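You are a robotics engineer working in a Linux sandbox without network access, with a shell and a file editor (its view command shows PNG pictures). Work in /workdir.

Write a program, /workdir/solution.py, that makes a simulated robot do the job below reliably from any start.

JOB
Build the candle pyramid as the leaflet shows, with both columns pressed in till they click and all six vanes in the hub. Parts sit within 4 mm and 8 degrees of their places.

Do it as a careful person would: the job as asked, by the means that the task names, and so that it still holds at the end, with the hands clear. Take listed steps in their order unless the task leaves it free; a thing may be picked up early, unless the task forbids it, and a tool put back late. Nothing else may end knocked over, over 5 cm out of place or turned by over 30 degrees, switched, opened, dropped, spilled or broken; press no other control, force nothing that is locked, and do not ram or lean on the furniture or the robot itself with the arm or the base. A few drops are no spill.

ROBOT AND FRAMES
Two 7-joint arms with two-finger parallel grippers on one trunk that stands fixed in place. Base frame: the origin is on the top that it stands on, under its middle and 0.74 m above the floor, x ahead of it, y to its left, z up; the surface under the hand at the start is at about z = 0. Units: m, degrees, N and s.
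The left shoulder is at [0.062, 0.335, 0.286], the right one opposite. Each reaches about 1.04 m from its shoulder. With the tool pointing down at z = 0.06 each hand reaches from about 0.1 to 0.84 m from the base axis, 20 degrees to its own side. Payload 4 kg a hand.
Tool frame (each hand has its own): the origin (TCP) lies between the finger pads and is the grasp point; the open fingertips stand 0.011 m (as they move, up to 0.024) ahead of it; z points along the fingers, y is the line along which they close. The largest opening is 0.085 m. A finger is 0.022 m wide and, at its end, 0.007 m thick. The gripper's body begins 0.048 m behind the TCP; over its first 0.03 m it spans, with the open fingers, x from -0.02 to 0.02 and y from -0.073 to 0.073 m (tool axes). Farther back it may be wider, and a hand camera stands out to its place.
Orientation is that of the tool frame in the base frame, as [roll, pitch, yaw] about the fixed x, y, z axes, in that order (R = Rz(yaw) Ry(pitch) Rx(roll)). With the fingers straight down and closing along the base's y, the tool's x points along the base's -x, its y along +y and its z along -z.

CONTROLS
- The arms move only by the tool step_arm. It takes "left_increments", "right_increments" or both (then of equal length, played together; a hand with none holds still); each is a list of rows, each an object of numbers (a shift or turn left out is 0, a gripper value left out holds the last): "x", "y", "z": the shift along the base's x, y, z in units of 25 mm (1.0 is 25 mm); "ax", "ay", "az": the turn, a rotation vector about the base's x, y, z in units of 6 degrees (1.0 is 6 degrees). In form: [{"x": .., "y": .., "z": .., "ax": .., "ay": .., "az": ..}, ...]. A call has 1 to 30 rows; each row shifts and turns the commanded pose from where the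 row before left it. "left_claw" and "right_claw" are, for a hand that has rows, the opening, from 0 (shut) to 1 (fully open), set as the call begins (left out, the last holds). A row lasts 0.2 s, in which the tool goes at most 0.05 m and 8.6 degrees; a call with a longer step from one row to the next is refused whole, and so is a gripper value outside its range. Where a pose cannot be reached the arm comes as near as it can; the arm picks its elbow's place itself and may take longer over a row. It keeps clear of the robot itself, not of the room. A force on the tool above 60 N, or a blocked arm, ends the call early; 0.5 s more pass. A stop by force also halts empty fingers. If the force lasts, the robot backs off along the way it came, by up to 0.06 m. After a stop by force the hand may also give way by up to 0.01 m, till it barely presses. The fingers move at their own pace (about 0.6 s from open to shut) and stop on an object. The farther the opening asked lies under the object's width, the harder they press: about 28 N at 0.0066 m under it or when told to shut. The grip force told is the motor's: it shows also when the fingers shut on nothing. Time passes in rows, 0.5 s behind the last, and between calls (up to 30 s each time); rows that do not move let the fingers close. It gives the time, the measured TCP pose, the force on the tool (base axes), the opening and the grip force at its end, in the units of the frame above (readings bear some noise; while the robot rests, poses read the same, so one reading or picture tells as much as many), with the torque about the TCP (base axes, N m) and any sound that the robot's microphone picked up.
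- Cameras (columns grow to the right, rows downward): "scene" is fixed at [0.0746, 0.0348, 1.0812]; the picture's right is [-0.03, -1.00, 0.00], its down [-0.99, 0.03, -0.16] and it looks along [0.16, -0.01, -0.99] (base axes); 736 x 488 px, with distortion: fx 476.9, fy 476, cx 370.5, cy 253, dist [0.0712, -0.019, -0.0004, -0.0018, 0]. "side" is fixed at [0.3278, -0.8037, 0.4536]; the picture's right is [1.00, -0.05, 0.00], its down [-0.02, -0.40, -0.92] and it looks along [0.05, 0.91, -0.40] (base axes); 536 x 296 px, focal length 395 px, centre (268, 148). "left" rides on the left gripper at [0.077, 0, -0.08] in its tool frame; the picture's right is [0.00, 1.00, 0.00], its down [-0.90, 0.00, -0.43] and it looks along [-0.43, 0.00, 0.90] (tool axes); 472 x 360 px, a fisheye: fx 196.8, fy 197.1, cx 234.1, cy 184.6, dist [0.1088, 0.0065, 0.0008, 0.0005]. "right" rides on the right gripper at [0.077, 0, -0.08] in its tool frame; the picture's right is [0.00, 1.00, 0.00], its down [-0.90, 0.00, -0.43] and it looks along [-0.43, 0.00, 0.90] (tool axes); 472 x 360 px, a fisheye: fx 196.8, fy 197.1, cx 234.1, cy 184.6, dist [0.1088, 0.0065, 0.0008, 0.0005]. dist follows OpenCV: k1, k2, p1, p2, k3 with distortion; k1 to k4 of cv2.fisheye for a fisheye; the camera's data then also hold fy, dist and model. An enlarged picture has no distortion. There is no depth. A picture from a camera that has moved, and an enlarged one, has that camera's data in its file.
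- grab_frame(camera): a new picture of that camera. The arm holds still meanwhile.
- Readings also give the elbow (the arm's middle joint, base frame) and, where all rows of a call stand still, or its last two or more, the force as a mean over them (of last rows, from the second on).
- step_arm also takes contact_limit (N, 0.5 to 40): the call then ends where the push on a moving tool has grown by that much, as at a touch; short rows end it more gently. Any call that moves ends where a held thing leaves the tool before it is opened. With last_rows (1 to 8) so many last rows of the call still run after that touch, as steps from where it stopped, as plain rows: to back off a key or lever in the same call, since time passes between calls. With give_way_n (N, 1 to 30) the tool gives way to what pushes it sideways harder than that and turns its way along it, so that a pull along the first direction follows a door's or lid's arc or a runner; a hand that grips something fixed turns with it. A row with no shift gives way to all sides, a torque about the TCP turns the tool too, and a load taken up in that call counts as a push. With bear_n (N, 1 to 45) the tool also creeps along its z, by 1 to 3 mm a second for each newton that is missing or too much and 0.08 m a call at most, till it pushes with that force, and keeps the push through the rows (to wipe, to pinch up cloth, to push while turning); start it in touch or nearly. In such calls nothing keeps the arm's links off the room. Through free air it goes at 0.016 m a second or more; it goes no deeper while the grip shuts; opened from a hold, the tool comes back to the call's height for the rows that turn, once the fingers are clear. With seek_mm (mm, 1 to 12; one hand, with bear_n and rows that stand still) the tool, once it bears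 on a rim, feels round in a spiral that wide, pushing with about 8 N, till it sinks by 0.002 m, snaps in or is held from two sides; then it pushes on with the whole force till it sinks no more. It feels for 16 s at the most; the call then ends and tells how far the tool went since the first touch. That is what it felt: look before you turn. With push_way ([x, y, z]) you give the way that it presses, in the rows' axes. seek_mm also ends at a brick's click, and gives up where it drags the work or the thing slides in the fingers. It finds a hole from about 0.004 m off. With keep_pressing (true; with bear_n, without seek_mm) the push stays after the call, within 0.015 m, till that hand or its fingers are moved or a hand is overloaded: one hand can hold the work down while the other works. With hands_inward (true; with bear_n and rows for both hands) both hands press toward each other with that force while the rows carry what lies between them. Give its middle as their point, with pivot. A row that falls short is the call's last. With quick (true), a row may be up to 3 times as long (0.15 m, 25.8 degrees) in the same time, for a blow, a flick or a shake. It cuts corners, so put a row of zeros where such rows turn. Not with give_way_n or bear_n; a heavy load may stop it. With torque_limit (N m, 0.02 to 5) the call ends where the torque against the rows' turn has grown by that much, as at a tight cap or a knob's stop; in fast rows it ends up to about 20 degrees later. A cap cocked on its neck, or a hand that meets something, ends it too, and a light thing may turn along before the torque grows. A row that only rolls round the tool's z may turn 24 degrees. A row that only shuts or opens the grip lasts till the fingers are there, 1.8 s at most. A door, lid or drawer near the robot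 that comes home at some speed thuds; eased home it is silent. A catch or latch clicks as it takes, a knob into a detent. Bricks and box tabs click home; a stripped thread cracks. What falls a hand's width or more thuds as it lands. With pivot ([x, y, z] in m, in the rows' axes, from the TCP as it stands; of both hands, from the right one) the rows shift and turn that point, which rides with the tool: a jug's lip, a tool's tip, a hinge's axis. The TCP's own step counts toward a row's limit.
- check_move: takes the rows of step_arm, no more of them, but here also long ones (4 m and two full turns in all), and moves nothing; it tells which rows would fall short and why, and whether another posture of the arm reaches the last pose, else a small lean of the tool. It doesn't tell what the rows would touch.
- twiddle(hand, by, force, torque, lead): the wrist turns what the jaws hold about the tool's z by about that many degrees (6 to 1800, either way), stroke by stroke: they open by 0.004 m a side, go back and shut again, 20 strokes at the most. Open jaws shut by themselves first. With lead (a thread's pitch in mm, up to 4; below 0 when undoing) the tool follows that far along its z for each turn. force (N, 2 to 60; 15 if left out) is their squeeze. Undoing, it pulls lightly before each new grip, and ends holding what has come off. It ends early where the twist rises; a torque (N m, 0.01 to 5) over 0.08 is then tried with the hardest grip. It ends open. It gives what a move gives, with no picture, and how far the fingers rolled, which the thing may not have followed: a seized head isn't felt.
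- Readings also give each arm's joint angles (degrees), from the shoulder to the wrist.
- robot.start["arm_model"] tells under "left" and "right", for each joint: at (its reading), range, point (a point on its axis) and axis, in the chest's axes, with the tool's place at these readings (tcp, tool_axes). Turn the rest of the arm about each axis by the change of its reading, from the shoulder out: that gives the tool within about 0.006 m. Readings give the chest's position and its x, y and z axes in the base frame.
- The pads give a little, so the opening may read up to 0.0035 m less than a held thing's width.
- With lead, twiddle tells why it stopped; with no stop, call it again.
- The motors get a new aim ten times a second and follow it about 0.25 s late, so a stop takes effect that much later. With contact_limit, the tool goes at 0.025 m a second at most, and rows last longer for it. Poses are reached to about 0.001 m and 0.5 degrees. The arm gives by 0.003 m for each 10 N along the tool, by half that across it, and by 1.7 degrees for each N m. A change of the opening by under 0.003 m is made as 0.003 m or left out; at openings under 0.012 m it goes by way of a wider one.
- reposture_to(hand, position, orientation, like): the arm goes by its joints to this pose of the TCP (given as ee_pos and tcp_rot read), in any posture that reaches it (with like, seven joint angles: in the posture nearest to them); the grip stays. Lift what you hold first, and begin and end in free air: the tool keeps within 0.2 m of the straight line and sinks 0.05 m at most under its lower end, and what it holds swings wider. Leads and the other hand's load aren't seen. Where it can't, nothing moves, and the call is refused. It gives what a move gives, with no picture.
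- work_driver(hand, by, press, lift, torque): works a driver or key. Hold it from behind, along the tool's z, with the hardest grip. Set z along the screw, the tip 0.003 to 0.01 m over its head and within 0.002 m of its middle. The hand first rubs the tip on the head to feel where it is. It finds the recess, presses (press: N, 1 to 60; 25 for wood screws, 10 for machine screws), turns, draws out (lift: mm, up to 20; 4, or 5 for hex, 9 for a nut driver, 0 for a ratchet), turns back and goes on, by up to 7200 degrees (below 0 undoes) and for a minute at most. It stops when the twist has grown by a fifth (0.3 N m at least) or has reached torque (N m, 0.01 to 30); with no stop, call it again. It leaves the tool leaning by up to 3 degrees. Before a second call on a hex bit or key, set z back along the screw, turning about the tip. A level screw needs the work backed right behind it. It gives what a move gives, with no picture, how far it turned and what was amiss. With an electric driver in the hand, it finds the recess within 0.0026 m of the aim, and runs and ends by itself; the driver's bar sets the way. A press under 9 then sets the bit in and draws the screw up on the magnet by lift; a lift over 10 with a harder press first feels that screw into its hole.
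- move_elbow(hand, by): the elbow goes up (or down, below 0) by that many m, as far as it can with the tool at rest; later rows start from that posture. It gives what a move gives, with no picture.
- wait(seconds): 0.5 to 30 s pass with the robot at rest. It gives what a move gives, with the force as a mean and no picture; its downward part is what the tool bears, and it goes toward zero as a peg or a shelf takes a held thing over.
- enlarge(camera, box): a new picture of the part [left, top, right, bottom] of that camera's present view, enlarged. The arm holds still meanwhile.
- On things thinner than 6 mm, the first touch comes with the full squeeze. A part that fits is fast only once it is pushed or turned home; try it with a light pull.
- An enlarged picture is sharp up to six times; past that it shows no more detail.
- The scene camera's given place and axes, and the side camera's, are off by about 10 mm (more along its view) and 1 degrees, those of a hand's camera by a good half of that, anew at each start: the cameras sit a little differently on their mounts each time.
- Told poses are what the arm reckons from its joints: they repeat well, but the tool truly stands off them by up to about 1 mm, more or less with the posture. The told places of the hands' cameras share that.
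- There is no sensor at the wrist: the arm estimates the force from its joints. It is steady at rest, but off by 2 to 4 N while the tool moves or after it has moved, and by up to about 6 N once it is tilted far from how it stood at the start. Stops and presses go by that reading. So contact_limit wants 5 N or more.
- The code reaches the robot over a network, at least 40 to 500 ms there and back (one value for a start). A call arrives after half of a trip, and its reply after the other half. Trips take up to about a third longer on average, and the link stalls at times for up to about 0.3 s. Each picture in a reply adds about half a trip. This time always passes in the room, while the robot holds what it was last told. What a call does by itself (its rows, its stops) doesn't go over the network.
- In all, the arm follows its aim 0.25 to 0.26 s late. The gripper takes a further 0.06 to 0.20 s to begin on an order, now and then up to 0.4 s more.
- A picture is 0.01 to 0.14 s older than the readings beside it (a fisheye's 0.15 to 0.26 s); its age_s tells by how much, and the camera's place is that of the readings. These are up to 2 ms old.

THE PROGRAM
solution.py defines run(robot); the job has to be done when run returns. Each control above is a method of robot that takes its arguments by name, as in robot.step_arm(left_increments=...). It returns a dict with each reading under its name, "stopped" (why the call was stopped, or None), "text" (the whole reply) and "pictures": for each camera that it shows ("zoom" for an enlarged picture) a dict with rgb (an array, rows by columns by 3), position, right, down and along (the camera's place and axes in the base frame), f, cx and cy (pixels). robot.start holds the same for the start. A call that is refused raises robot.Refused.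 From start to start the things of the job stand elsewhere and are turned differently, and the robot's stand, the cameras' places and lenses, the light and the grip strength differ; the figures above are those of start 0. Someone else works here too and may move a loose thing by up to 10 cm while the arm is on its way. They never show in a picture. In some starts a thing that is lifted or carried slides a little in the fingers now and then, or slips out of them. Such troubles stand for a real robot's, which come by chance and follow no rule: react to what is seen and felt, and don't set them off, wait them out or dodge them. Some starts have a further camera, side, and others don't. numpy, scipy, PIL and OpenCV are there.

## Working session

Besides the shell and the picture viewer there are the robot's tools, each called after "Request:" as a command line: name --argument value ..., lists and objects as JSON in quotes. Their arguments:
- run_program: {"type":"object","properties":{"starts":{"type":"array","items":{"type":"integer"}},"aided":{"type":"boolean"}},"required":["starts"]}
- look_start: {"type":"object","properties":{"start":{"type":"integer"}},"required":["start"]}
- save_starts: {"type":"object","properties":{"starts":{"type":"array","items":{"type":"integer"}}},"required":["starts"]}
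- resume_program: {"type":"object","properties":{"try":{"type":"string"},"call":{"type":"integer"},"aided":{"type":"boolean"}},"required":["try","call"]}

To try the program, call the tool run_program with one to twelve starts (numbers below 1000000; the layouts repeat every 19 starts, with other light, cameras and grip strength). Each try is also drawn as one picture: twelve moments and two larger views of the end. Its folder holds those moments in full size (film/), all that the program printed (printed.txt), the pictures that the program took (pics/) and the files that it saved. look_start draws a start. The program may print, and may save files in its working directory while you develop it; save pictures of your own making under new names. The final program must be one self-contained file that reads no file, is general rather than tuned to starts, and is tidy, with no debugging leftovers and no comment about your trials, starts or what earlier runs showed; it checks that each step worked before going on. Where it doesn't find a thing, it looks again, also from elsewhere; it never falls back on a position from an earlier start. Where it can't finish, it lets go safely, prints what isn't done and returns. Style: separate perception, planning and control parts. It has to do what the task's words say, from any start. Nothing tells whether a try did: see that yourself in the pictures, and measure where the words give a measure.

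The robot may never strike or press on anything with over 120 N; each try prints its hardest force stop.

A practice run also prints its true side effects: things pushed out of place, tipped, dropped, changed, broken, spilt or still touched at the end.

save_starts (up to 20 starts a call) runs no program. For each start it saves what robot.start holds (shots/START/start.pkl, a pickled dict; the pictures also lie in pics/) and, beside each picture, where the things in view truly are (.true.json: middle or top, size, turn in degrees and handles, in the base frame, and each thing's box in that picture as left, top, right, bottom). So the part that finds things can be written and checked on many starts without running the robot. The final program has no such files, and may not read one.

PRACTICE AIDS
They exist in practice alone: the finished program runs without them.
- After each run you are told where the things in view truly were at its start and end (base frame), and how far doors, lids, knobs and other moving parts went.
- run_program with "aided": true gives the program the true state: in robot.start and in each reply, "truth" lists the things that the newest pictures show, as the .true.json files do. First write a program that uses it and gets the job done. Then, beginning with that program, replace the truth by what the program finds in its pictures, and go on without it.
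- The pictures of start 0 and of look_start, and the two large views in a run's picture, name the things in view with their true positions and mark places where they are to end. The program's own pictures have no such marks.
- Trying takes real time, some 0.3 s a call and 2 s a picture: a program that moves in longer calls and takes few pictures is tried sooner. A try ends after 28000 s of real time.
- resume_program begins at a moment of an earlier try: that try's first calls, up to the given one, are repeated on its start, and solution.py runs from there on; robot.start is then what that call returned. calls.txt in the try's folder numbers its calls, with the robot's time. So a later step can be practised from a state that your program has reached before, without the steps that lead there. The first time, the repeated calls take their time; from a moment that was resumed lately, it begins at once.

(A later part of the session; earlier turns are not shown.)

```bash
cd /workdir; cat src/h_grasp.py
```

```text
# ======================================================================================================================
# Planning 2: seats, grasps and views
# ======================================================================================================================

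SPINS = {"vane": (0,), "bar": (0, 180)}
ANY_SPIN = range(0, 360, 15)
# Resting poses as (roll, pitch), in ranks: a part is fitted from the first rank, and turned over to it from the next.
RANKED_RESTS = {"column": [[(0, 90)]], "turntable": [[(0, 0), (0, 103)]], "tree": [[(0, 99)]],
                "toadstool": [[(0, 81)], [(0, 180)]], "candle": [[(0, 0), (0, 90)]], "bar": [[(0, 0)], [(90, 0)]],
                "knob": [[(0, 0), (0, 65)], [(0, 115)], [(0, 180)]], "hub": [[(0, 0), (0, 90)], [(0, 180)]],
                "vane": [[(-34, 9)], [(-86, -9)], [(164, 0)], [(134, 0)]]}
# Further poses, as (roll, pitch, height), from which a part settles into a resting pose when it is let go.
SETTLING = {("tree", (0, 99)): [(0, 70)], ("toadstool", (0, 81)): [(0, 105)], ("bar", (0, 0)): [(48, 0), (-48, 0)],
            ("knob", (0, 0)): [(0, 22)], ("hub", (0, 0)): [(0, 20), (0, 40)],
            ("vane", (-34, 9)): [(-50, 3), (0, 9), (15, 0, 0.008)], ("vane", (-86, -9)): [(-103, -9), (-118, -9)],
            ("vane", (164, 0)): [(180, 0)], ("vane", (134, 0)): [(110, 0)]}


@dataclass(eq=False)
class Seat:
    """Where a part of one of some kinds belongs on its carrier, and how deep it goes in, in metres."""

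    kinds: tuple
    carrier: Thing
    place: np.ndarray
    depth: float
    spins: tuple = ANY_SPIN
    part: Thing = None
    firm, pushes_due = True, 0

    @property
    def pose(self):
        return self.carrier.pose @ self.place

    @property
    def guides(self):
        """The things that tell where the seat is."""
        return [self.carrier]

    @property
    def stages(self):
        """The seats that a part passes on its way in, this one last."""
        return [self]

    def mouths(self):
        """The points where the part and the carrier first meet."""
        return carry(self.pose, MOUTHS[self.kinds[0]] * MM)

    def goals(self):
        return [self.pose @ spin(angle) for angle in self.spins]

    def nearest(self, where):
        """The seated pose that a part comes to from some pose with the least turning."""
        if self.kinds[0] in SPINS:
            return max(self.goals(), key=lambda goal: goal[:3, 0] @ where[:3, 0])
        return pose(self.pose[:3, 3], turn_onto(where[:3, 2], self.pose[:3, 2]) @ where[:3, :3])

    def height_of(self, where, leeway=1.0):
        """How high a part stands over its seated pose; None if it isn't in the seat at all."""
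        off = difference(self.nearest(where), where)
        in_line = norm(off[:2]) < leeway * 3 * MM and math.degrees(norm(off[3:])) < leeway * 7
        return off[2] if in_line and -3 * MM < off[2] < self.depth - 1.5 * MM else None

    def book(self, part):
        part.state, part.seat, self.part = FITTED, self, part


@dataclass(eq=False)
class BarSeat(Seat):
    """The cross bar goes over the shaft first, and then over the pins of both columns."""

    columns: list = None
    turntable: Thing = None
    on_shaft: bool = False

    @property
    def pose(self):
        a, b = (carry(column.pose, COLUMN_HEAD * MM * Z) for column in self.columns)
        middle = carry(self.turntable.pose, SHAFT_TOP * MM * Z) - self.depth * Z if self.on_shaft else (a + b) / 2
        return pose(middle, turn(Z, heading(a - b)))

    @property
    def firm(self):
        return not self.on_shaft

    @property
    def guides(self):
        return [*self.columns, self.turntable][:2 + self.on_shaft]

    @property
    def stages(self):
        return [replace(self, depth=0.012, on_shaft=True), self]

    def mouths(self):
        return carry(self.pose, self.depth * Z + np.outer([0] if self.on_shaft else [-1, 1], COLUMN_REACH * MM * X))


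class Spot(Seat):
    """A place on the mat where a part can be put down in one of its resting poses."""

    def __init__(self, kind, place):
        super().__init__((kind,), None, place, 0.0, SPINS.get(kind, ANY_SPIN))

    @property
    def pose(self):
        return self.place

    @property
    def guides(self):
        return []

    def mouths(self):
        return carry(self.pose, SHAPES[self.kinds[0]].middle[None])


MOUTHS = {kind: np.array([[0, 0, height]]) for kind, height in (
    ("column", 0), ("turntable", BEARING_DEPTH), ("tree", FIGURE_PEG), ("candle", CUP_DEPTH), ("knob", KNOB_DEPTH),
    ("hub", HUB_DEPTH), ("vane", 0))}


def leaflet_steps(room):
    """The seats of the pyramid, step by step as the leaflet numbers them."""
    (base,), (turntable,), (hub,), columns = (room.all(kind) for kind in ("base", "turntable", "hub", "column"))

    def seats(kinds, carriers, places, depth, **more):
        return [Seat(kinds, carrier, pose(np.array(place[:3]) * MM, turn(Z, sum(place[3:]))), depth * MM, **more)
                for carrier in carriers for place in places]

    return [seats(("column",), [base], [(side * COLUMN_REACH, 0, BASE_TOP) for side in (1, -1)], COLUMN_PEG),
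            seats(("turntable",), [base], [(0, 0, BEARING_TOP - BEARING_DEPTH)], BEARING_DEPTH, spins=range(30, 360, 60)),
            seats(("tree", "toadstool"), [turntable], ring(DISC_REACH, 3, z=DISC_TOP - FIGURE_PEG), FIGURE_PEG),
            seats(("candle",), [base], [(*at, CUP_TOP - CUP_DEPTH) for at in CUPS], CUP_DEPTH),
            [BarSeat(("bar",), base, None, (COLUMN_TOP - COLUMN_HEAD) * MM, SPINS["bar"], None, columns, turntable)],
            seats(("knob",), columns, [(0, 0, COLUMN_TOP - KNOB_DEPTH)], KNOB_DEPTH),
            seats(("hub",), [turntable], [(0, 0, SHAFT_TOP - HUB_DEPTH)], HUB_DEPTH),
            seats(("vane",), [hub], [(*at, 60 * k) for k, at in enumerate(ring(HUB_REACH, 6, z=HUB_TOP))], VANE_PEG,
                  spins=SPINS["vane"])]


@dataclass(eq=False)
class Grasp:
    """The tool's pose in a part's frame, with the part's width there."""

    tool: np.ndarray
    width: float
    cost: float

    @property
    def release(self):
        return max(self.width + 0.007, 0.015)


def grasps(point, width, bites, tilts, side=0.0, roll=0.0, corner=0.0, cost=0.0):
    """Grasps whose fingertips pass a point by some bites, at some tilts; the first of each is liked best.

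    Lengths are in mm. Well tilted fingers take the point that far toward their lower corner.
    """
    return [Grasp(pose(np.array(point) * MM, turn(X, roll) @ hand_turn(side, tilt))
                  @ pose([-corner * MM * np.sign(tilt) * (abs(tilt) > 20), 0, bite * MM - fingertip(width * MM)]),
                  width * MM, cost + 0.8 * abs(tilt - tilts[0]) + 6 * (bites[0] - bite) ** 0.7)
            for bite in bites for tilt in tilts]


def vane_grasps(bites, tilts, roll=0.0):
    """Grasps on a vane's stem, with the camera on the peg's side or, less liked, on the blade's."""
    along, width = (19, 9.4) if roll % 180 else (11.5, 7.9)
    return [grasp for side, cost in ((180, 0), (0, 30))
            for grasp in grasps((along, 0, 4.7), width, bites, tilts, side, roll, cost=cost)]


def askew(choice):
    """Some grasps and, less liked, the same with the hand turned a little about its fingers or shifted across them."""
    return [replace(grasp, tool=grasp.tool @ change, cost=grasp.cost + cost) for grasp in choice
            for change, cost in ((np.eye(4), 0), (spin(25), 50), (spin(-25), 50), (pose(0.005 * X), 45), (pose(-0.005 * X), 45))]


def grasps_along(stations, bites, tilts):
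    """Grasps on the axis of a round part at some (height, width, cost)."""
    return [grasp for height, width, cost in stations for grasp in grasps((0, 0, height), width, bites, tilts, cost=cost)]


def grasps_by_ends(length, bites):
    return [grasp for roll in (90, -90) for grasp in grasps((0, 0, length / 2), length, bites, (0,), roll=roll, cost=60)]


PIN_GRASP, = grasps((0, 0, COLUMN_HEAD), 6, (-1.5,), (0,))
SHAFT_GRASP, = grasps((0, 0, 165), 6, (5,), (0,))
GRASPS = {
    "column": [PIN_GRASP] + grasps((0, 0, 113), 18, (3, 0), (45, 20, -20, 0), cost=150),
    "turntable": [SHAFT_GRASP] + grasps((0, 0, 165), 6, (5,), (20, -20), cost=16)
    + grasps((0, 0, 96), 14, (4, 0), (45, 60), cost=60),
    "tree": grasps((0, 0, 17), 21.2, (5, 3), (25, 35, 45), corner=3)
    + grasps((0, 0, 17), 21.2, (3, 1.5), (45, 55, 65), cost=25),
    "toadstool": grasps((0, 0, 27.5), 21.2, (7, 3, 1.5), (25, 35, 45, 55, 65)),
    "candle": grasps((0, 0, 40), 14, (6, 0), (0, 15, -15, 30, 45)),
    "bar": grasps((0, 0, 5), 24, (3.2,), (0,)) + grasps((0, 0, 5), 24, (1.5,), (12, -12), cost=30),
    "knob": grasps((0, 0, 7.6), 18.8, (5, 3.5), (0, 12, -12, 30, -30, 45, -45), corner=4.5),
    "hub": grasps((0, 0, 11), 55.6, (6, 2), (0, 15, -15, 30, -30, 45)),
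    "vane": vane_grasps((3, 2, 1), (0, 10, -10))}
THUMBS = {kind: grasps((0, 0, height), 0, (0,), (0,))[0] for kind, height in (
    ("column", COLUMN_TOP), ("turntable", SHAFT_TOP), ("candle", 60.3), ("knob", 17), ("hub", HUB_TOP), ("vane", 9.4))}
LOOKOUTS = {"bar": (0, 35, 0), "hub": (-30, 0, 0)}
ACROSS = (90, 70, 110, 50, 130)
SHIFTING_GRASPS = {
    "column": askew(grasps_along(((64, 12.8, 0), (96, 18, 10), (31, 18, 10), (119, 18, 30), (8, 18, 30), (139, 6, 80)), (4,), ACROSS)),
    "turntable": askew(grasps_along(((100, 14, 20), (62, 6, 20), (140, 6, 60)), (4,), (*ACROSS, 30))),
    "tree": askew(grasps_along([(17, 21.2, 0)], (5, 2), (*ACROSS, 0, 15, 150))
                  + grasps_along(((34, 17, 30), (4, 14.8, 40), (44, 12.8, 50), (-5, 6, 80)), (3.5, 1.5), (100, 80, 120))),
    "toadstool": askew(grasps_along([(27.5, 21.2, 0)], (5, 2), (*ACROSS, 0, 15, 150, 180))
                       + grasps_along(((12, 14.8, 30), (2, 14.8, 40)), (3.5, 1.5), (80, 100, 60)) + grasps_by_ends(35, (3,))),
    "candle": askew(grasps_along(((30, 14, 0), (48, 14, 0), (12, 14, 0)), (3,), ACROSS) + grasps_by_ends(60.3, (4,))),
    "bar": [grasp for roll, width in ((0, 24), (90, 10), (-90, 10)) for x in (0, -35, 35, -62, 62)
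            for grasp in grasps((x, 0, 5), width, (3.2, 0), (0, 20, -20), roll=roll, cost=abs(x))],
    "knob": askew(grasps((0, 0, 7.6), 18.8, (3.5, 2), (90, 65, 110, 130, 155, 180, 0, 30), corner=3)),
    "hub": askew(grasps((0, 0, 11), 55.6, (6, 0), (90, 65, 112, 135, 155, 180)) + grasps_by_ends(HUB_TOP, (-12,))),
    "vane": [grasp for roll in (0, 90, -90, 180) for grasp in vane_grasps((3.5, 1.5), (0, 25, -25, 45, -45), roll)]
    + [grasp for side in (90, -90) for tilt in range(-90, 91, 15)
       for grasp in grasps((0, 0, -4 - 0.1 * abs(tilt)), 7.8, (3,), (tilt,), side, 180, cost=20)]}


@dataclass(eq=False)
class Plan:
    """How a part is taken: by which hand, with which tool pose in the part's frame, and with which opening."""

    part: Thing
    hand: str
    grasp: Grasp
    tool: np.ndarray
    grip: np.ndarray
    opening: float
    cost: float
    seat: Seat = None


def backed(tool, distance):
    return tool @ pose(-distance * Z)


def pick_path(part, tool):
    """Tool poses from where the fingers are clear of a part to where they grasp it."""
    clear = 0.05 - carry(inverse(tool), part.corners)[:, 2].min()
    return [backed(tool, distance) for distance in (max(clear, 0.045), 0.02, 0.007, 0)]


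def span(part, tool, width):
    """How wide apart the fingers have to pass a part to reach a tool pose in its frame."""
    seen = carry(inverse(tool), part.shape.skin)
    passed = seen[(np.abs(seen[:, :2]) < [0.011, width / 2 + 0.012]).all(1) & (seen[:, 2] < fingertip(width))]
    return 2 * np.abs(passed[:, 1]).max(initial=width / 2)


def twist_path(part, tool, angle):
    """The poses of a tool, given in a part's frame, that turns the part about its axis by an angle."""
    return [part.pose @ spin(a) @ tool for a in np.linspace(0, angle, 1 + math.ceil(abs(angle) / 30))]


def seat_path(seat, goal, grip):
    """Tool poses from well above a seat to where the held part sits in it."""
    entry = seat.stages[0].pose[2, 3] + seat.stages[0].depth - seat.pose[2, 3]
    return [shifted(goal @ inverse(grip), height * Z) for height in (entry + 0.07, entry + 0.03, entry, 0.007, 0)]


def lookout(kind, tool):
    """A tool pose shifted so that the held part doesn't hide what is under it from its own hand's camera."""
    return shifted(tool, tool[:3, :3] @ LOOKOUTS.get(kind, (0, 0, 0)) * [MM, MM, 0])


class Planner:
    """Chooses how to take parts and how to turn them at their seats.

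    Spaces are given for each hand. Failures count the vain tries for each part, (part, hand) and (part, hand, grasp).
    OPENINGS are (how much wider than a part the fingers come, how far off its middle, cost).
    """

    OPENINGS = ((0.014, 0, 0), (0.008, 0, 12), (0.008, 0.0025, 40), (0.008, -0.0025, 40))

    def __init__(self, spaces, failures):
        self.spaces, self.failures, self.known = spaces, failures, {}

    def _distrust(self, part, hand, grasp):
        return 25 * self.failures[part, hand] + 30 * self.failures[part, hand, grasp]

    def closeness(self, path, opening):
        """A cost that grows as the hand comes near things on a path, without end where it would touch."""
        cost = 0.0
        for tool, worth in zip(path[::-1], (0.5, 1, 1, 1, 1)):
            gap = self.spaces["left"].hand_gap(tool, opening)
            if gap < 0.9 * MM:
                return math.inf
            cost += worth * (0.06 / gap + 800 * max(0.0, 0.012 - gap))
        return cost

    def ranked(self, hand, options):
        """Yields some (cost, stops, result) as (cost, result), by rising cost when the arm's posture is counted too."""
        ways = cheapest_first(((cost, rest) for cost, *rest in options), lambda way: self.spaces[hand].posture(way[0])[1])
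        return ((cost, result) for cost, (_, result) in ways)

    def cheapest(self, hand, options):
        return next(self.ranked(hand, options), (math.inf, None))

    def picks(self, part, grasp, twist=0.0):
        """The ways to make a grasp, as (cost, stops, (tool, grip, opening)). A lying vane rights itself in the fingers."""
        level = heading(part.pose[2, :3]) if lean(part.pose) > 20 else 0.0
        roll = wrap(math.degrees(math.atan2(*part.pose[2, 1:3]) - math.atan2(*-grasp.tool[1:3, 2])))
        by_stem = part.kind == "vane" and abs(grasp.tool[0, 1]) < 0.5
        slants = {-np.clip(roll, -most, most) for most in (0, 7, 14, 22, 32)} if by_stem else (0,)
        options = []
        for angle, slant in itertools.product(SPINS.get(part.kind, np.array(ANY_SPIN) + level), slants):
            pads = pose(carry(grasp.tool, (fingertip(grasp.width) - 0.003) * Z))
            tool = spin(angle) @ pads @ pose(rot=turn(X, slant)) @ inverse(pads) @ grasp.tool
            world = part.pose @ tool
            tilt, slope = 180 - lean(world), math.degrees(math.asin(abs(world[2, 1])))
            if tilt < 72 and (slope < 16 or part.kind in SPINS or lean(part.pose) < 45):
                width, count = span(part, tool, grasp.width), len(options)
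                for room, aside, cost in self.OPENINGS:
                    if not aside or len(options) == count:
                        moved = tool @ pose(aside * Y)
                        path = pick_path(part, part.pose @ moved)
                        cost += self.closeness(path, width + room) + 0.3 * slope + 1.5 * abs(slant) + max(0, tilt - 45)
                        if cost < math.inf:
                            result = moved, inverse(spin(angle) @ grasp.tool), width + room
                            options.append((cost, [path[0], *twist_path(part, moved, twist)], result))
        return options

    def landings(self, seats, grip, opening):
        """The ways to bring a held part to some seats, as (cost, stops, (seat, goal))."""
        paths = [(seat_path(seat, goal, grip), (seat, goal)) for seat in seats for goal in seat.goals()
                 for _, slope, down in [goal[2, :3] @ grip[:3, :3].T] if down < -0.3 and abs(slope) < 0.72]
        options = [(self.closeness(path, opening) + abs(path[0][2, 1]) * 40, [path[0], path[-1]], result)
                   for path, result in paths]
        return [option for option in options if option[0] < math.inf]

    def _landing(self, seats, grasp, hand):
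        """The cheapest landing for a grasp, as (cost, (seat, goal))."""
        key = tuple(seats), grasp
            options = self.landings(seats, inverse(grasp.tool), grasp.release)
            self.known[key] = {each: self.cheapest(each, options) for each in HANDS}
        return self.known[key][hand]

    def transfer(self, part, seats, choice=None):
        """The best plan to take a part straight to one of some seats, with some choice of grasps; None if there is none."""
        best = None
        for grasp in sorted(choice or GRASPS[part.kind], key=lambda g: g.cost):
            settled = best and not self.failures[part, best.hand]
            if settled and grasp.cost > best.grasp.cost + min(40.0, best.cost - 80):
                break
            picks = self.picks(part, grasp)
            for hand in HANDS if picks else ():
                taking, pick = self.cheapest(hand, picks)
                landing, place = self._landing(seats, grasp, hand) if pick else (math.inf, None)
                cost = grasp.cost + taking + landing + self._distrust(part, hand, grasp)
                if cost < (best.cost if best else math.inf):
                    best = Plan(part, hand, grasp, *pick, cost, place[0])
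        return best

    def touch(self, part, grasp, twist=0.0):
        """The best plan to make a grasp on a part that stays where it is, and to twist it; None if there is none."""
        picks = self.picks(part, grasp, twist)
        plans = [Plan(part, hand, grasp, *pick, cost + self._distrust(part, hand, grasp))
                 for hand in HANDS for cost, pick in [self.cheapest(hand, picks)] if pick]
        return min(plans, key=lambda plan: plan.cost, default=None)

    def sites(self):
        """Poses on the mat, turned every way, at the places in easy reach that are farthest from everything."""
        space = self.spaces["left"]
        places = np.array(list(itertools.product(np.arange(0.16, 0.55, 0.02), np.arange(-0.5, 0.51, 0.02), [MM])))
        room = np.minimum(cKDTree(space.points[space.points[:, 2] < 0.25, :2]).query(places[:, :2])[0],
                          np.min([offset - places @ normal - 0.04 for normal, offset in space.walls], 0))
        ease = np.minimum(room, 0.11) - 0.03 * np.abs(places[:, 1]) - 0.08 * np.abs(places[:, 0] - 0.36)
        chosen = []
        for place in places[np.argsort(-ease)]:
            if len(chosen) < 4 and all(norm(place - other) > 0.13 for other in chosen):
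                chosen.append(place)
        return [pose(place, turn(Z, yaw)) for place in chosen for yaw in range(0, 360, 45)]

    def spots(self, kind, rest, sites):
        """The spots from which a part comes to some rest at some sites."""
        return [Spot(kind, site @ resting(kind, *way)) for site in sites for way in [rest, *SETTLING.get((kind, rest), ())]]

    def plan(self, part, seats, moves):
        """A plan for the first of so many moves that bring a part to one of some seats; None if there is none.

        The moves before the last put it down at a clear site, each time in a rest of a better rank.
        """
        kind = part.kind
        if moves == 1:
            return self.transfer(part, seats)
        for rest in sum(RANKED_RESTS[kind][moves - 2:moves - 1], []):
            if (kind, rest) not in self.known:
                sites = self.sites[::1 if kind in SPINS or rest[1] % 180 else 8]
                plans = ((self.plan(Thing(kind, site @ resting(kind, *rest)), seats, moves - 1), site) for site in sites)
                best = sorted(((plan.cost, site) for plan, site in plans if plan), key=lambda entry: entry[0])[:12]
                self.known[kind, rest] = self.spots(kind, rest, [site for _, site in best])
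            if plan := self.transfer(part, self.known[kind, rest], GRASPS[kind] + SHIFTING_GRASPS[kind]):
                return plan
        return None


def view_pose(target, side, elevation, distance):
    """The tool pose whose camera looks at a target from a heading and an elevation, past the fingers."""
    rot = hand_turn(side, 64.5 + 16 - elevation)
    return pose(eye_at(target, side, elevation, distance) - rot @ MOUNT[:3, 3], rot)


def eye_at(target, side, elevation, distance):
    return target + turn(Z, side) @ turn(Y, -elevation) @ X * distance


def views_about(side, elevation, distance, sides=(0, 20, -20, 45, -45, 75, -75)):
    """A view and those near it, as (heading, elevation, distance, cost)."""
    return [(side + a, elevation + b, distance + c, 0.7 * abs(a) + 1.5 * abs(b) + 300 * abs(c))
            for a in sides for b in (0, -12, 12) for c in (0, -0.05, 0.05)]


def watch_cost(eye, mouths, first_eye, used, shown, blockers):
    """How poorly an eye adds to a first one and some used ones in seeing where some (shape, pose) meet at the mouths."""
    cost = 0.0
    for mouth in mouths:
        near = [entry for entry in shown if norm(carry(entry[1], entry[0].skin[::4]) - mouth).min() < 0.02]
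        for shape, where in near:
            others = [*blockers, *(entry for entry in shown if entry[1] is not where)]
            cost += 240 * (1 - shape.visible(where, eye, others, mouth, 0.024)) ** 2 / len(near)
        across = abs(math.sin(math.radians(heading(eye - mouth) - heading(first_eye - mouth))))
        cost += 30 * (1 - across) + 3 * max(0.0, 50 - angle_between(eye - mouth, first_eye - mouth))
        cost += sum(2.5 * max(0.0, 35 - angle_between(eye - mouth, other - mouth)) for other in used)
    return cost / len(mouths)


def watch_views(within_reach, mouths, *scene):
    """Views of a joint for the free hand, as (heading, elevation, distance, cost); the scene is as for watch_cost."""
    target, views = mouths.mean(0), []
    for side, elevation in itertools.product(range(0, 360, 20), (15, 27, 40, 55)):
        distances = [d for d in (0.23, 0.28, 0.34) if within_reach(view_pose(target, side, elevation, d))]
        if distances:
            cost = watch_cost(eye_at(target, side, elevation, distances[0]), mouths, *scene)
            views += [(side, elevation, d, cost + 0.5 * abs(elevation - 27) + 250 * (d - 0.23)) for d in distances]
    return views
```

```bash
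cd /workdir; cat src/d_fit.py src/e_room.py
```

```text
# ======================================================================================================================
# Perception 1: fitting shapes to the edges in pictures
# ======================================================================================================================

GLARE, SEEN = 0.8, 0.38


class Unknown:
    """A pose to be estimated. Its doubt is given as shifts in mm and turns in degrees, in its parent's axes."""

    def __init__(self, value, shift, twist):
        self.value, self.prior = value.copy(), value.copy()
        doubt = np.concatenate([np.broadcast_to(shift, 3) * MM, np.radians(np.broadcast_to(twist, 3))])
        self.weight = np.kron(np.eye(2), value[:3, :3]) / doubt[:, None]
        self.spread = np.linalg.inv(self.weight.T @ self.weight)

    def keep(self):
        """Makes what the last fit found the prior of the next one, with a little doubt added."""
        doubt = np.repeat([0.15 * MM, math.radians(0.03)], 3)
        self.prior, self.weight = self.value, np.linalg.cholesky(np.linalg.inv(self.spread + np.diag(doubt ** 2))).T


def through(chain):
    """The product of a chain of poses and unknowns."""
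    out = np.eye(4)
    for link in chain:
        out = out @ (link.value if isinstance(link, Unknown) else link)
    return out


class Picture:
    """A picture without distortion; its chain takes points of the base frame into the camera's frame.

    The chain's first link is the camera's wobble. The cover is the robot's own parts, as (shape, pose).
    """

    GRAIN = 100

    def __init__(self, data, chain, hand, cover=()):
        self.chain, self.hand, self.cover = chain, hand, list(cover)
        self.focal, self.centre = data["f"], np.array([data["cx"], data["cy"]])
        self.size = np.array(data["rgb"].shape[1::-1])
        self.smooth = cv2.GaussianBlur(data["rgb"].astype(np.int16) * self.GRAIN, (0, 0), 0.9)

    @property
    def wobble(self):
        return self.chain[0]

    @property
    def camera(self):
        return inverse(through(self.chain))

    def pixels(self, seen):
        """Where points of the camera's frame lie in the picture."""
        return self.focal * seen[..., :2] / np.maximum(seen[..., 2:], 1e-3) + self.centre

    def project(self, points):
        return self.pixels(carry(through(self.chain), points))

    def shows(self, pixels, border=3):
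        return ((pixels > border) & (pixels < self.size - 1 - border)).all(-1)

    def sample(self, pixels, image=None):
        grid = pixels.astype(np.float32)
        return cv2.remap(self.smooth if image is None else image, grid[..., 0], grid[..., 1], cv2.INTER_LINEAR,
                         borderMode=cv2.BORDER_REPLICATE) / np.float32(self.GRAIN)

    def flow(self):
        """Each pixel's edge as its doubled angle's cosine and sine, faded where it is weak, and its brightening."""
        image = cv2.GaussianBlur(self.smooth / np.float32(self.GRAIN), (0, 0), 0.9)
        gx, gy = (cv2.Sobel(image, cv2.CV_32F, *d) / 8 for d in ((1, 0), (0, 1)))
        xx, yy, xy = (gx * gx).sum(2), (gy * gy).sum(2), (gx * gy).sum(2)
        fade = 1 / (xx + yy + 6 * np.median(xx + yy) + 6)
        root = np.sqrt(fade / 3)
        flow = np.dstack([(xx - yy) * fade, 2 * xy * fade, gx.sum(2) * root, gy.sum(2) * root])
        return (flow * self.GRAIN).round().astype(np.int8)

    def covered(self):
        """A mask of what the robot's own parts hide."""
        mask = np.zeros(self.size[::-1], np.uint8)
        for shape, where in self.cover:
            for solid in shape.solids:
                seen = carry(through(self.chain) @ where, solid.corners)
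                if (seen[:, 2] > 0.01).sum() > 2:
                    cv2.fillConvexPoly(mask, cv2.convexHull(self.pixels(seen[seen[:, 2] > 0.01]).astype(np.int32)), 1)
        return cv2.dilate(mask, np.ones((9, 9), np.uint8)) > 0


class Sighting:
    """A shape in a picture. The chain places it in the base frame; blockers are (shape, pose) that may hide it."""

    def __init__(self, picture, shape, chain, blockers=()):
        self.picture, self.shape, self.chain = picture, shape, picture.chain + list(chain)
        eye, middle = picture.camera[:3, 3], carry(through(chain), shape.middle)[None]
        self.blockers = [(other, where) for other, where in [*picture.cover, *blockers] if len(
            near_rays(eye, middle, carry(where, other.middle), other.radius + shape.radius + 0.02))]
        self.offset = np.zeros(2)
        self.points = self.normals = self.targets = np.zeros((0, 3))
        self.support = 0.0

    def trace(self, spacing=4.0):
        """Chooses the edge points that the picture should show."""
        shape, picture, to_camera = self.shape, self.picture, through(self.chain)
        eye = inverse(to_camera)[:3, 3]
        index, kinds = shape.candidates(eye)
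        seen = carry(to_camera, shape.points[index])
        pixels = picture.pixels(seen)
        keep = np.flatnonzero(picture.shows(pixels + self.offset) & (seen[:, 2] > 0.02))
        cells = (pixels[keep] // spacing).astype(int) @ [1, 4096] * 64 + shape.owner[index[keep]]
        keep = keep[np.unique(cells, return_index=True)[1]]
        keep = keep[~shape.hides(eye, shape.points[index[keep]], -0.04 * MM)]
        camera = picture.camera
        for other, where in self.blockers:
            to_other = inverse(where) @ camera
            keep = keep[~other.hides(to_other[:3, 3], carry(to_other, seen[keep]), 0.7 * MM)]
        self.index, self.kinds, self.pixels = index[keep], kinds[keep], pixels[keep]
        self.points = shape.points[self.index]
        along, outward = (picture.pixels(carry(to_camera, self.points + 1e-4 * way[self.index])) - self.pixels
                          for way in (shape.tangents, shape.outward))
        normals = unit(along[:, ::-1] * [1, -1])
        self.normals = normals * np.where((normals * outward).sum(1) < 0, -1, 1)[:, None]
        self.depth = np.median(seen[keep, 2]) if len(keep) else 1.0
        return len(keep)

    def agreement(self, shifts):
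        """For each shift in pixels, how well the picture's edges lie along the shape's, from 0 to 1."""
        step = max(1, len(self.points) // 160)
        pixels, (nx, ny), kinds = self.pixels[::step], self.normals[::step].T, self.kinds[::step]
        flow = self.picture.sample(pixels[None] + shifts[:, None], self.picture.flow.astype(np.int16))
        along = np.maximum(flow[..., 0] * (nx * nx - ny * ny) + flow[..., 1] * 2 * nx * ny, 0) ** 2
        along *= (kinds != RIM) | (flow[..., 2] * nx + flow[..., 3] * ny > 0)
        weights = np.where(kinds == CREASE, 0.4, 1.0)
        return along @ weights / weights.sum()

    def slide(self, reach):
        """Finds the shift in the picture, of up to reach in metres, at which the edges agree best."""
        self.offset = np.zeros(2)
        if self.trace() < 12:
            return 0.0
        radius = min(reach * self.picture.focal / self.depth, 150)
        steps = np.arange(-(radius // 2.5), radius // 2.5 + 1) * 2.5
        shifts = np.stack(np.meshgrid(steps, steps), -1).reshape(-1, 2)
        shifts = shifts[norm(shifts) <= radius + 1]
        scores = self.agreement(shifts) * (1 - 0.15 * (norm(shifts) / max(radius, 1)) ** 2)
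        self.offset = shifts[scores.argmax()]
        return scores.max()

    def match(self, reach):
        """Looks along each edge point's normal, reach pixels either way, for the picture's edge."""
        if self.trace() < 12:
            self.points, self.support = self.points[:0], 0.0
            return
        steps = np.arange(-reach - 1, reach + 1.01, 0.5)
        starts, tangents = self.pixels + self.offset, self.normals[:, ::-1] * [1, -1]
        lines = starts[:, None] + steps[None, :, None] * self.normals[:, None]
        colours = sum(self.picture.sample(lines + k * tangents[:, None]) for k in (-1.5, 0, 1.5)) / 3
        change = colours[:, 2:] - colours[:, :-2]
        strength = norm(change) * ((self.kinds != RIM)[:, None] | (change.sum(2) > 0))
        peaks = (strength[:, 1:-1] >= strength[:, :-2]) & (strength[:, 1:-1] > strength[:, 2:])
        merit = peaks * np.sqrt(strength[:, 1:-1]) * np.exp(-0.5 * (steps[2:-2] / (0.7 * reach)) ** 2)
        best, rows = merit.argmax(1) + 1, np.arange(len(starts))
        before, top, after = (strength[rows, best + k] for k in (-1, 0, 1))
        found = steps[best + 1] + 0.25 * (after - before) / np.maximum(2 * top - before - after, 1e-6)
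        self.weights = (merit.max(1) > 0) * top ** 4 / (top ** 4 + 7.0 ** 4) * np.where(self.kinds == CREASE, 0.5, 1)
        self.targets = starts + np.clip(found, -reach, reach)[:, None] * self.normals
        self.offset = np.zeros(2)

    def errors(self):
        """How far each edge point is off its match, in pixels, and the derivatives by each unknown of the chain."""
        seen = carry(through(self.chain), self.points)
        errors = ((self.picture.pixels(seen) - self.targets) * self.normals).sum(1)
        flat = (self.normals * seen[:, :2]).sum(1) / seen[:, 2]
        slope = np.column_stack([self.normals, -flat]) * self.picture.focal / seen[:, 2:]
        derivatives = []
        for k, link in enumerate(self.chain):
            if isinstance(link, Unknown):
                local = slope @ through(self.chain[:k + 1])[:3, :3]
                arms = carry(through(self.chain[k + 1:]), self.points)
                derivatives.append((link, np.hstack([local, np.cross(arms, local)])))
        return errors, derivatives


def fit(sightings, unknowns, reach=0.0, rounds=(7, 5, 3.5, 2.5, 2.5)):
    """Moves the unknowns till the shapes lie on the pictures' edges, from up to reach off; gives the mean support.

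    Glare may swell or shrink a whole outline by about GLARE pixels, which says nothing about how far off it is.
    """
    columns = {id(unknown): slice(6 * k, 6 * k + 6) for k, unknown in enumerate(unknowns)}
    if reach:
        for sighting in sightings:
            sighting.slide(reach)
    for pixels in rounds:
        for sighting in sightings:
            sighting.match(pixels)
        for scale in (None, 0.4 * pixels, 0.3 * pixels, 0.3 * pixels):
            normal, pull = np.zeros((6 * len(unknowns),) * 2), np.zeros(6 * len(unknowns))
            for unknown in unknowns:
                at, information = columns[id(unknown)], unknown.weight.T @ unknown.weight
                normal[at, at] += information
                pull[at] += information @ difference(unknown.prior, unknown.value)
            for sighting in (s for s in sightings if len(s.points)):
                errors, derivatives = sighting.errors()
                if scale is None and pixels != rounds[0]:
                    scale = 0.4 * pixels
                weights = sighting.weights / (1 + (errors / (scale or 1e3)) ** 2) ** 2
                weights = weights * 50 / (len(errors) + 50) / (0.22 * pixels) ** 2
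                jacobian = np.zeros((len(errors), len(pull)))
                for unknown, derivative in derivatives:
                    if id(unknown) in columns:
                        jacobian[:, columns[id(unknown)]] += derivative
                outline = weights * (sighting.kinds == OUTLINE)
                swell, firmness = jacobian.T @ outline, outline.sum() + 1 / GLARE ** 2
                normal += jacobian.T @ (weights[:, None] * jacobian) - np.outer(swell, swell) / firmness
                pull += jacobian.T @ (weights * errors) - swell * (outline @ errors) / firmness
            spread = np.linalg.inv(normal)
            step = -spread @ pull
            for unknown in unknowns:
                at = columns[id(unknown)]
                unknown.value, unknown.spread = nudged(unknown.value, step[at]), spread[at, at]
    for sighting in (s for s in sightings if len(s.points)):
        close = np.abs(sighting.errors()[0]) < 1.2
        worth = np.where(sighting.kinds == CREASE, 0.5, 1)
        sighting.support = float(sighting.weights @ close / worth.sum())
    return support_of(sightings)


def fit_from(guesses, sightings, place):
    """Fits a place from the first of some guesses, and from the others while it fits poorly; these must do clearly better."""
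    unknowns, best, values = [place, *(sighting.picture.wobble for sighting in sightings)], -math.inf, None
    for k, guess in enumerate(guesses):
        if best < 0.65:
            for unknown in unknowns:
                unknown.value = guess if unknown is place else unknown.prior
            merit = fit(sightings, unknowns, 0.002) - 0.1 * bool(k)
            if merit > best:
                best, values = merit, [unknown.value for unknown in unknowns]
    for unknown, value in zip(unknowns, values):
        unknown.value = value


def support_of(sightings):
    """The share of the edges in view on which the pictures had an edge at the last fit."""
    counts = np.array([len(s.points) for s in sightings])
    return float(counts @ [s.support for s in sightings] / max(counts.sum(), 1))


# ======================================================================================================================
# Perception 2: the room and what is known to stand in it
# ======================================================================================================================

def walls_round(points):
    """The back wall and the left wall as (normal, offset), from points of the mat: they stand where it ends."""
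    flat = points - points.mean(0)
    yaw = min(np.arange(-20, 20.1, 0.25), key=lambda a: np.ptp(flat @ turn(Z, a)[:, 0]) + (flat @ turn(Z, a)[:, 1]).max())
    return [(normal, (points @ normal).max()) for normal in turn(Z, yaw).T[:2]]


def find_walls(data):
    """The walls, from the green of the mat in a picture of the scene camera; None if there is too little of it."""
    rgb = cv2.GaussianBlur(data["rgb"], (0, 0), 1.2).astype(float) + 4
    green = (rgb[..., 1] > 1.08 * rgb[..., 0]) & (rgb[..., 1] > 1.03 * rgb[..., 2])
    green = ndimage.binary_opening(green, iterations=3)
    labels, _ = ndimage.label(green)
    pixels = np.argwhere(green & (np.bincount(labels.ravel())[labels] > 600))[::3, ::-1].astype(float)
    if len(pixels) < 2000:
        return None
    matrix = np.array([[data["f"], 0, data["cx"]], [0, data.get("fy", data["f"]), data["cy"]], [0, 0, 1]])
    flat = cv2.undistortPoints(pixels[:, None], matrix, np.array(data.get("dist", np.zeros(5)), float))[:, 0]
    rays = np.column_stack([flat, np.ones(len(flat))]) @ np.array([data["right"], data["down"], data["along"]])
    return walls_round(data["position"] - rays * data["position"][2] / rays[:, 2:])


LOST, LOOSE, HELD, FITTED = "lost", "loose", "held", "fitted"


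@dataclass(eq=False)
class Thing:
    """Something of the kit, where it was last seen. A fitted part moves with its carrier.

    Misses count the close looks that didn't bear it out, unreached the tries that didn't get it into the fingers.
    """

    kind: str
    pose: np.ndarray = None
    score: float = 0.0
    state: str = LOST
    seat: "Seat" = None
    misses: int = 0
    unreached: int = 0

    @property
    def carrier(self):
        return self.seat and self.seat.carrier

    @property
    def lineage(self):
        """The thing and all that carries it, from the bottom up."""
        return [*self.carrier.lineage, self] if self.seat else [self]

    @property
    def shape(self):
        return SHAPES[self.kind]

    @property
    def middle(self):
        return carry(self.pose, self.shape.middle)

    @property
    def corners(self):
        return carry(self.pose, self.shape.corners)


class Room:
    """The walls, the camera's mast, the things of the kit, and the clutter that is none of these."""

    WALL_MARGIN, CLUTTER_RADIUS = 0.01, 0.002

    def __init__(self, walls):
        self.walls, self.kit = walls, [Thing(kind) for kind, count in KIT.items() for _ in range(count)]
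        x, y = (grid.ravel() for grid in np.meshgrid(np.arange(0, 0.75, 0.015), np.arange(0, 1.5, 0.015)))
        self.clutter = self.spot(x, y, np.clip(0.37 - x, 0.195, 0.28))

    def spot(self, from_back, from_left, height=0.0):
        """The place at some distances from the two walls."""
        (back, to_back), (left, to_left) = self.walls
        return sum(np.multiply.outer(length, way) for length, way in
                   ((to_back - from_back, back), (to_left - from_left, left), (height, Z)))

    @property
    def things(self):
        """All that is known to stand somewhere."""
        return [thing for thing in self.kit if thing.lineage[0].state == LOOSE]

    @property
    def lost(self):
        return [thing for thing in self.kit if thing.state == LOST]

    def all(self, *kinds):
        return [thing for thing in self.kit if thing.kind in kinds]

    def move(self, thing, where):
        for rider in self.kit:
            if rider.carrier is thing:
                self.move(rider, where @ inverse(thing.pose) @ rider.pose)
        thing.pose = where

    def enter(self, found):
        """Takes a thing that was found for the nearest lost one of its kind."""
        lost = [thing for thing in self.lost if thing.kind == found.kind]
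        thing = min(lost, key=lambda t: math.inf if t.pose is None else norm(t.middle - found.middle))
        if thing.kind == "base" and thing.pose is not None and thing.pose[:3, 0] @ found.pose[:3, 0] < 0:
            found.pose = found.pose @ spin(180)
        self.move(thing, found.pose)
        thing.state, thing.score = LOOSE, found.score
        return thing

    def lose(self, thing):
        """Takes a thing for lost, and frees its seat and those on it."""
        if thing.seat:
            for rider in [rider for rider in self.kit if rider.carrier is thing]:
                self.lose(rider)
            thing.seat.part = None
        thing.state, thing.seat = LOST, None

    def sweep(self, thing):
        """Forgets the clutter that a thing had been taken for."""
        near = cKDTree(carry(thing.pose, thing.shape.skin)[:, :2]).query(self.clutter[:, :2], distance_upper_bound=0.012)[0]
        self.clutter = self.clutter[np.isinf(near) | (self.clutter[:, 2] > thing.corners[:, 2].max() + 0.03)]

    def blockers(self, *but):
        return [(thing.shape, thing.pose) for thing in self.things if thing not in but]

    def clouds(self, *but):
        return [(MAST.skin, 0.006), (self.clutter, self.CLUTTER_RADIUS),
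                *((carry(thing.pose, thing.shape.skin), 0.0) for thing in self.things if thing not in but)]

    def limits(self):
        return [(normal, offset - self.WALL_MARGIN) for normal, offset in self.walls]
```

```bash
cd /workdir; grep -n "call 8[4-9][0-9]\|c8[4-9][0-9]" runs/019_start52/dev.txt | cut -c1-330; ls runs/019_start52; ls runs/019_start52/st | sort -n | tr '\n' ' '; cat dev/d19.py; cat dev/sim.py
```

```text
382:SURVEY t1527 c842 lost [] ba90 ho90 ra87 tu87 hu68 ba100 co88 co86 va73 va86 va84 va71 va73 va77 ca97 ca95 ca96 ca94 tr87 tr74 to95 kn96 kn97 cpu 198
384:PLAN t1527 c842 vane [363.8 277.3  12. ] lean 87 left Spot cost 40/216 tilt 10 side 42 cpu 214
386: picked t1558 c851 opening 10.1
388:  >> call 860 step_arm t=1588 stopped in row 20 (left hand): the arm was blocked (upper arm on something outside); the commanded pose is now the measured one ['the left upper arm leant on something, up to 69 N', 'hardest press of base, trunk or arm so far: 68 N', 'stopped in row 20 (left hand): the arm was blocked (upper arm
391:PLAN t1588 c860 vane [ 201.3 -259.8   78.9] lean 50 right Seat cost 10/98 tilt 50 side 45 cpu 217
392:  >> call 861 step_arm t=1593 None ['the left upper arm leant on something, up to 20 N', 'hardest press of base, trunk or arm so far: 68 N']
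393:  >> call 862 step_arm t=1594 None ['the left upper arm leant on something, up to 10 N', 'hardest press of base, trunk or arm so far: 68 N']
397:  >> call 864 step_arm t=1595 None ['the left upper arm leant on something, up to 10 N', 'hardest press of base, trunk or arm so far: 68 N']
398:  >> call 865 reposture_to t=1601 None ['the left upper arm leant on something, up to 16 N', 'hardest press of base, trunk or arm so far: 68 N']
399:  >> call 866 step_arm t=1602 None ['the left upper arm leant on something, up to 12 N', 'hardest press of base, trunk or arm so far: 68 N']
400:  >> call 868 step_arm t=1609 None ['the left upper arm leant on something, up to 16 N', 'hardest press of base, trunk or arm so far: 68 N']
401:  >> call 869 step_arm t=1611 None ['the left upper arm leant on something, up to 14 N', 'hardest press of base, trunk or arm so far: 68 N']
402:  >> call 871 step_arm t=1615 None ['the left upper arm leant on something, up to 14 N', 'hardest press of base, trunk or arm so far: 68 N']
403:SURVEY t1615 c872 lost [] ba90 ho90 ra87 tu87 hu68 ba100 co88 co86 va73 va86 va84 va71 va73 va81 ca97 ca95 ca96 ca94 tr87 tr74 to95 kn96 kn97 cpu 218
405:PLAN t1615 c872 vane [ 214.9 -271.2   11.5] lean 86 left Spot cost 40/319 tilt 10 side -129 cpu 234
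406:  >> call 873 step_arm t=1636 None ['the left upper arm leant on something, up to 15 N', 'hardest press of base, trunk or arm so far: 68 N']
407: park right True t1636 c873
408:  >> call 874 step_arm t=1637 None ['the left upper arm leant on something, up to 49 N', 'hardest press of base, trunk or arm so far: 68 N']
409:  >> call 875 reposture_to t=1642 None ['the left upper arm leant on something, up to 46 N', 'hardest press of base, trunk or arm so far: 68 N']
410:  >> call 876 step_arm t=1644 None ['hardest press of base, trunk or arm so far: 68 N']
411:  >> call 877 step_arm t=1645 None ['hardest press of base, trunk or arm so far: 68 N']
413:  >> call 879 step_arm t=1646 None ['hardest press of base, trunk or arm so far: 68 N']
414:  >> call 880 step_arm t=1649 None ['hardest press of base, trunk or arm so far: 68 N']
415:  >> call 881 step_arm t=1651 None ['hardest press of base, trunk or arm so far: 68 N']
416:  >> call 882 step_arm t=1652 None ['hardest press of base, trunk or arm so far: 68 N']
417:  >> call 883 step_arm t=1653 None ['hardest press of base, trunk or arm so far: 68 N']
418:  >> call 884 step_arm t=1654 None ['hardest press of base, trunk or arm so far: 68 N']
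419:  >> call 885 step_arm t=1656 None ['hardest press of base, trunk or arm so far: 68 N']
420: picked t1656 c885 opening 10.1
421:  >> call 886 step_arm t=1659 None ['hardest press of base, trunk or arm so far: 68 N']
422:  >> call 887 reposture_to t=1663 None ['hardest press of base, trunk or arm so far: 68 N']
423:  >> call 888 step_arm t=1666 None ['hardest press of base, trunk or arm so far: 68 N']
425:  >> call 890 step_arm t=1668 None ['hardest press of base, trunk or arm so far: 68 N']
426:  >> call 891 step_arm t=1670 None ['hardest press of base, trunk or arm so far: 68 N']
427:  >> call 892 step_arm t=1671 None ['hardest press of base, trunk or arm so far: 68 N']
428:  >> call 893 step_arm t=1676 None ['hardest press of base, trunk or arm so far: 68 N']
429:  >> call 894 step_arm t=1681 None ['hardest press of base, trunk or arm so far: 68 N']
430: park left True t1681 c894
431:  >> call 895 step_arm t=1688 None ['hardest press of base, trunk or arm so far: 68 N']
432:  >> call 896 step_arm t=1688 None ['hardest press of base, trunk or arm so far: 68 N']
433:  >> call 898 step_arm t=1693 None ['hardest press of base, trunk or arm so far: 68 N']
calls.txt
dev.txt
film
film.png
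lg
pics
printed.txt
solution.py
st
49.pkl 85.pkl 119.pkl 152.pkl 192.pkl 232.pkl 271.pkl 310.pkl 351.pkl 388.pkl 421.pkl 432.pkl 474.pkl 504.pkl 519.pkl 551.pkl 566.pkl 581.pkl 618.pkl 648.pkl 676.pkl 709.pkl 747.pkl 777.pkl 810.pkl 842.pkl 860.pkl 863.pkl 872.pkl 901.pkl 929.pkl 965.pkl 981.pkl from d6 import *
job=make('019_start52',860); rig=job.rig; print(job.room.walls)
S=job.mover.space('left',alone=True); q=rig.joints('left'); B=rig.arms['left'].balls(q); print(q,mm(rig.tool('left')[:3,3]),rig.readings['left_elbow'])
for b,g in zip(B,Arm.GIRTHS): print(mm(b),mm(S.ball_gap(b[None],g)),[mm(o-b@n-g) for n,o in job.room.walls])
"""offline kinematic stand-in: python3 sim.py RUN CALL  (perception is taken as perfect)"""
import os,sys; os.environ['OPENBLAS_NUM_THREADS']='1'
import pickle,glob,time,traceback
src=''.join(open(f).read() for f in sorted(glob.glob('/workdir/src/*.py')))
open('/tmp/simsrc.py','w').write(src); exec(compile(src,'/tmp/simsrc.py','exec'))
np.set_printoptions(precision=3,suppress=True,linewidth=220)
LOG=[None]*4; CALLS=[0]; TAG=['']
def dd(a,b): return (difference(a,b)*[1e3,1e3,1e3,57.3,57.3,57.3]).round(2)
WIDTH={}
class Fake:
    class Refused(Exception): pass
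    def __init__(s,S):
        s.start=dict(S['readings']); s.start['pictures']={'scene':None}
        s.r={k:v for k,v in s.start.items() if k not in('pictures','arm_model')}; s.r['text']=''; s.r['stopped']=None
        s.arm={h:Arm(s.start['arm_model'][h],np.array(s.start['chest position'])) for h in HANDS}
    def set(s,h,q,T):
        s.r[h+'_joint angles']=q; s.r[h+'_ee_pos']=T[:3,3]; s.r[h+'_tcp_rot']=Rotation.from_matrix(T[:3,:3]).as_euler('xyz',degrees=True)
    def step_arm(s,**a):
        CALLS[0]+=1; s.r['text']=''
        for h in HANDS:
            if h+'_increments' in a:
                T=pose(s.r[h+'_ee_pos'],Rotation.from_euler('xyz',s.r[h+'_tcp_rot'],degrees=True).as_matrix()); Ts=[]
                for r in a[h+'_increments']:
                    N=pose(T[:3,3]+.025*np.array([r.get(k,0) for k in 'xyz']),Rotation.from_rotvec([6*r.get(k,0) for k in('ax','ay','az')],degrees=True).as_matrix()@T[:3,:3]); Ts+=line(T,N); T=N; s.r['t']+=.2
                q=s.arm[h].follow(np.array(s.r[h+'_joint angles']),Ts)
                if q is None: print('  !! cannot follow',h,np.round(s.r[h+'_joint angles'])); s.r['t']+=.7; return dict(s.r,stopped='blocked')
                s.set(h,q[-1],T)
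                if h+'_claw' in a: s.r[h+'_opening']=a[h+'_claw']*.085 or WIDTH[h]
        s.r['t']+=.7; return dict(s.r)
    def reposture_to(s,hand,position,orientation,like):
        CALLS[0]+=1; s.r['t']+=1+np.abs(np.array(like)-s.r[hand+'_joint angles']).max()/20; s.set(hand,np.array(like),s.arm[hand].tool(np.array(like))); return dict(s.r)
Scout.confirm=lambda s,h,p:True
Scout.measure=lambda s,*a:(1.,1.,1.)
for n in('first_survey','survey','search','inspect'): setattr(Scout,n,lambda s,*a:None)
_sd=Fitter.let_go
def lg(s,on_mat=False):
    _sd(s,on_mat); p=s.part
    if on_mat and p.state==LOOSE:
        up=p.pose[2,:3]; best=None
        for rest in sum(RANKED_RESTS[p.kind],[]):
            for way in [rest,*SETTLING.get((p.kind,rest),())]:
                R=resting(p.kind,*way); a=angle_between(R[2,:3],up) if p.kind in SPINS else abs(lean(R)-lean(p.pose))
                if best is None or a<best[0]: best=a,rest,R
        if best[0]<5:
            R=best[2]; k=0 if p.kind in SPINS else 2
            site=pose(p.middle*[1,1,0],turn(Z,heading(p.pose[:3,k])-heading(R[:3,k])))
            p.pose=site@resting(p.kind,*best[1]); print(' settled to',best[1])
Fitter.let_go=lg
def sink(s,stage,push):
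    s.rig.press(s.hand,shifted(s.rig.aims[s.hand],-(s._height(stage)+min(push,0))*stage.pose[:3,2])); s.rig.clicks+=push>.004; return s._height(stage)
Fitter._sink=sink
_fi=Fitter.__init__
def fi(s,scout,plan): _fi(s,scout,plan); WIDTH[plan.hand]=plan.grasp.width
Fitter.__init__=fi
t=open('/workdir/dev/trace.py').read()
t=t[:t.index('def b_fit')]
t='\n'.join(l for l in t.split('\n') if not l.startswith(("wrapm(Scout,'confirm'","wrapm(Scout,'measure'","wrapm(Scout,'inspect'","wrapm(Rig,'press'","wrapm(Fitter,'_enter'","wrapm(Fitter,'insert'","wrapm(Fitter,'pick'","for n in('first_s")))
exec(t)
def make(run,call=None):
    fs=sorted(glob.glob(f'/workdir/runs/{run}*/st/*.pkl'),key=lambda f:int(os.path.basename(f)[:-4]))
    S=pickle.load(open(fs[0] if call is None else [f for f in fs if f.endswith(f'/{call}.pkl')][0],'rb'))
    globals()['find_walls']=lambda d:S['walls']
    job=Job(Fake(S)); restore(job,S); job.rig.aims={h:job.rig.tool(h) for h in HANDS}; return job
if __name__=='__main__':
    d='/workdir/runs/sim_'+sys.argv[1].replace('sim_','')+'/st'; os.makedirs(d,exist_ok=True)
    wrapm(Job,'advance',None,lambda s:pickle.dump(state(s),open(d+'/%d.pkl'%CALLS[0],'wb')))
    Job.PATIENCE=3; job=make(*sys.argv[1:]); job.build(); job.finish(); print('END t %.0f cpu %.0f'%(job.rig.readings['t'],time.process_time()))
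```

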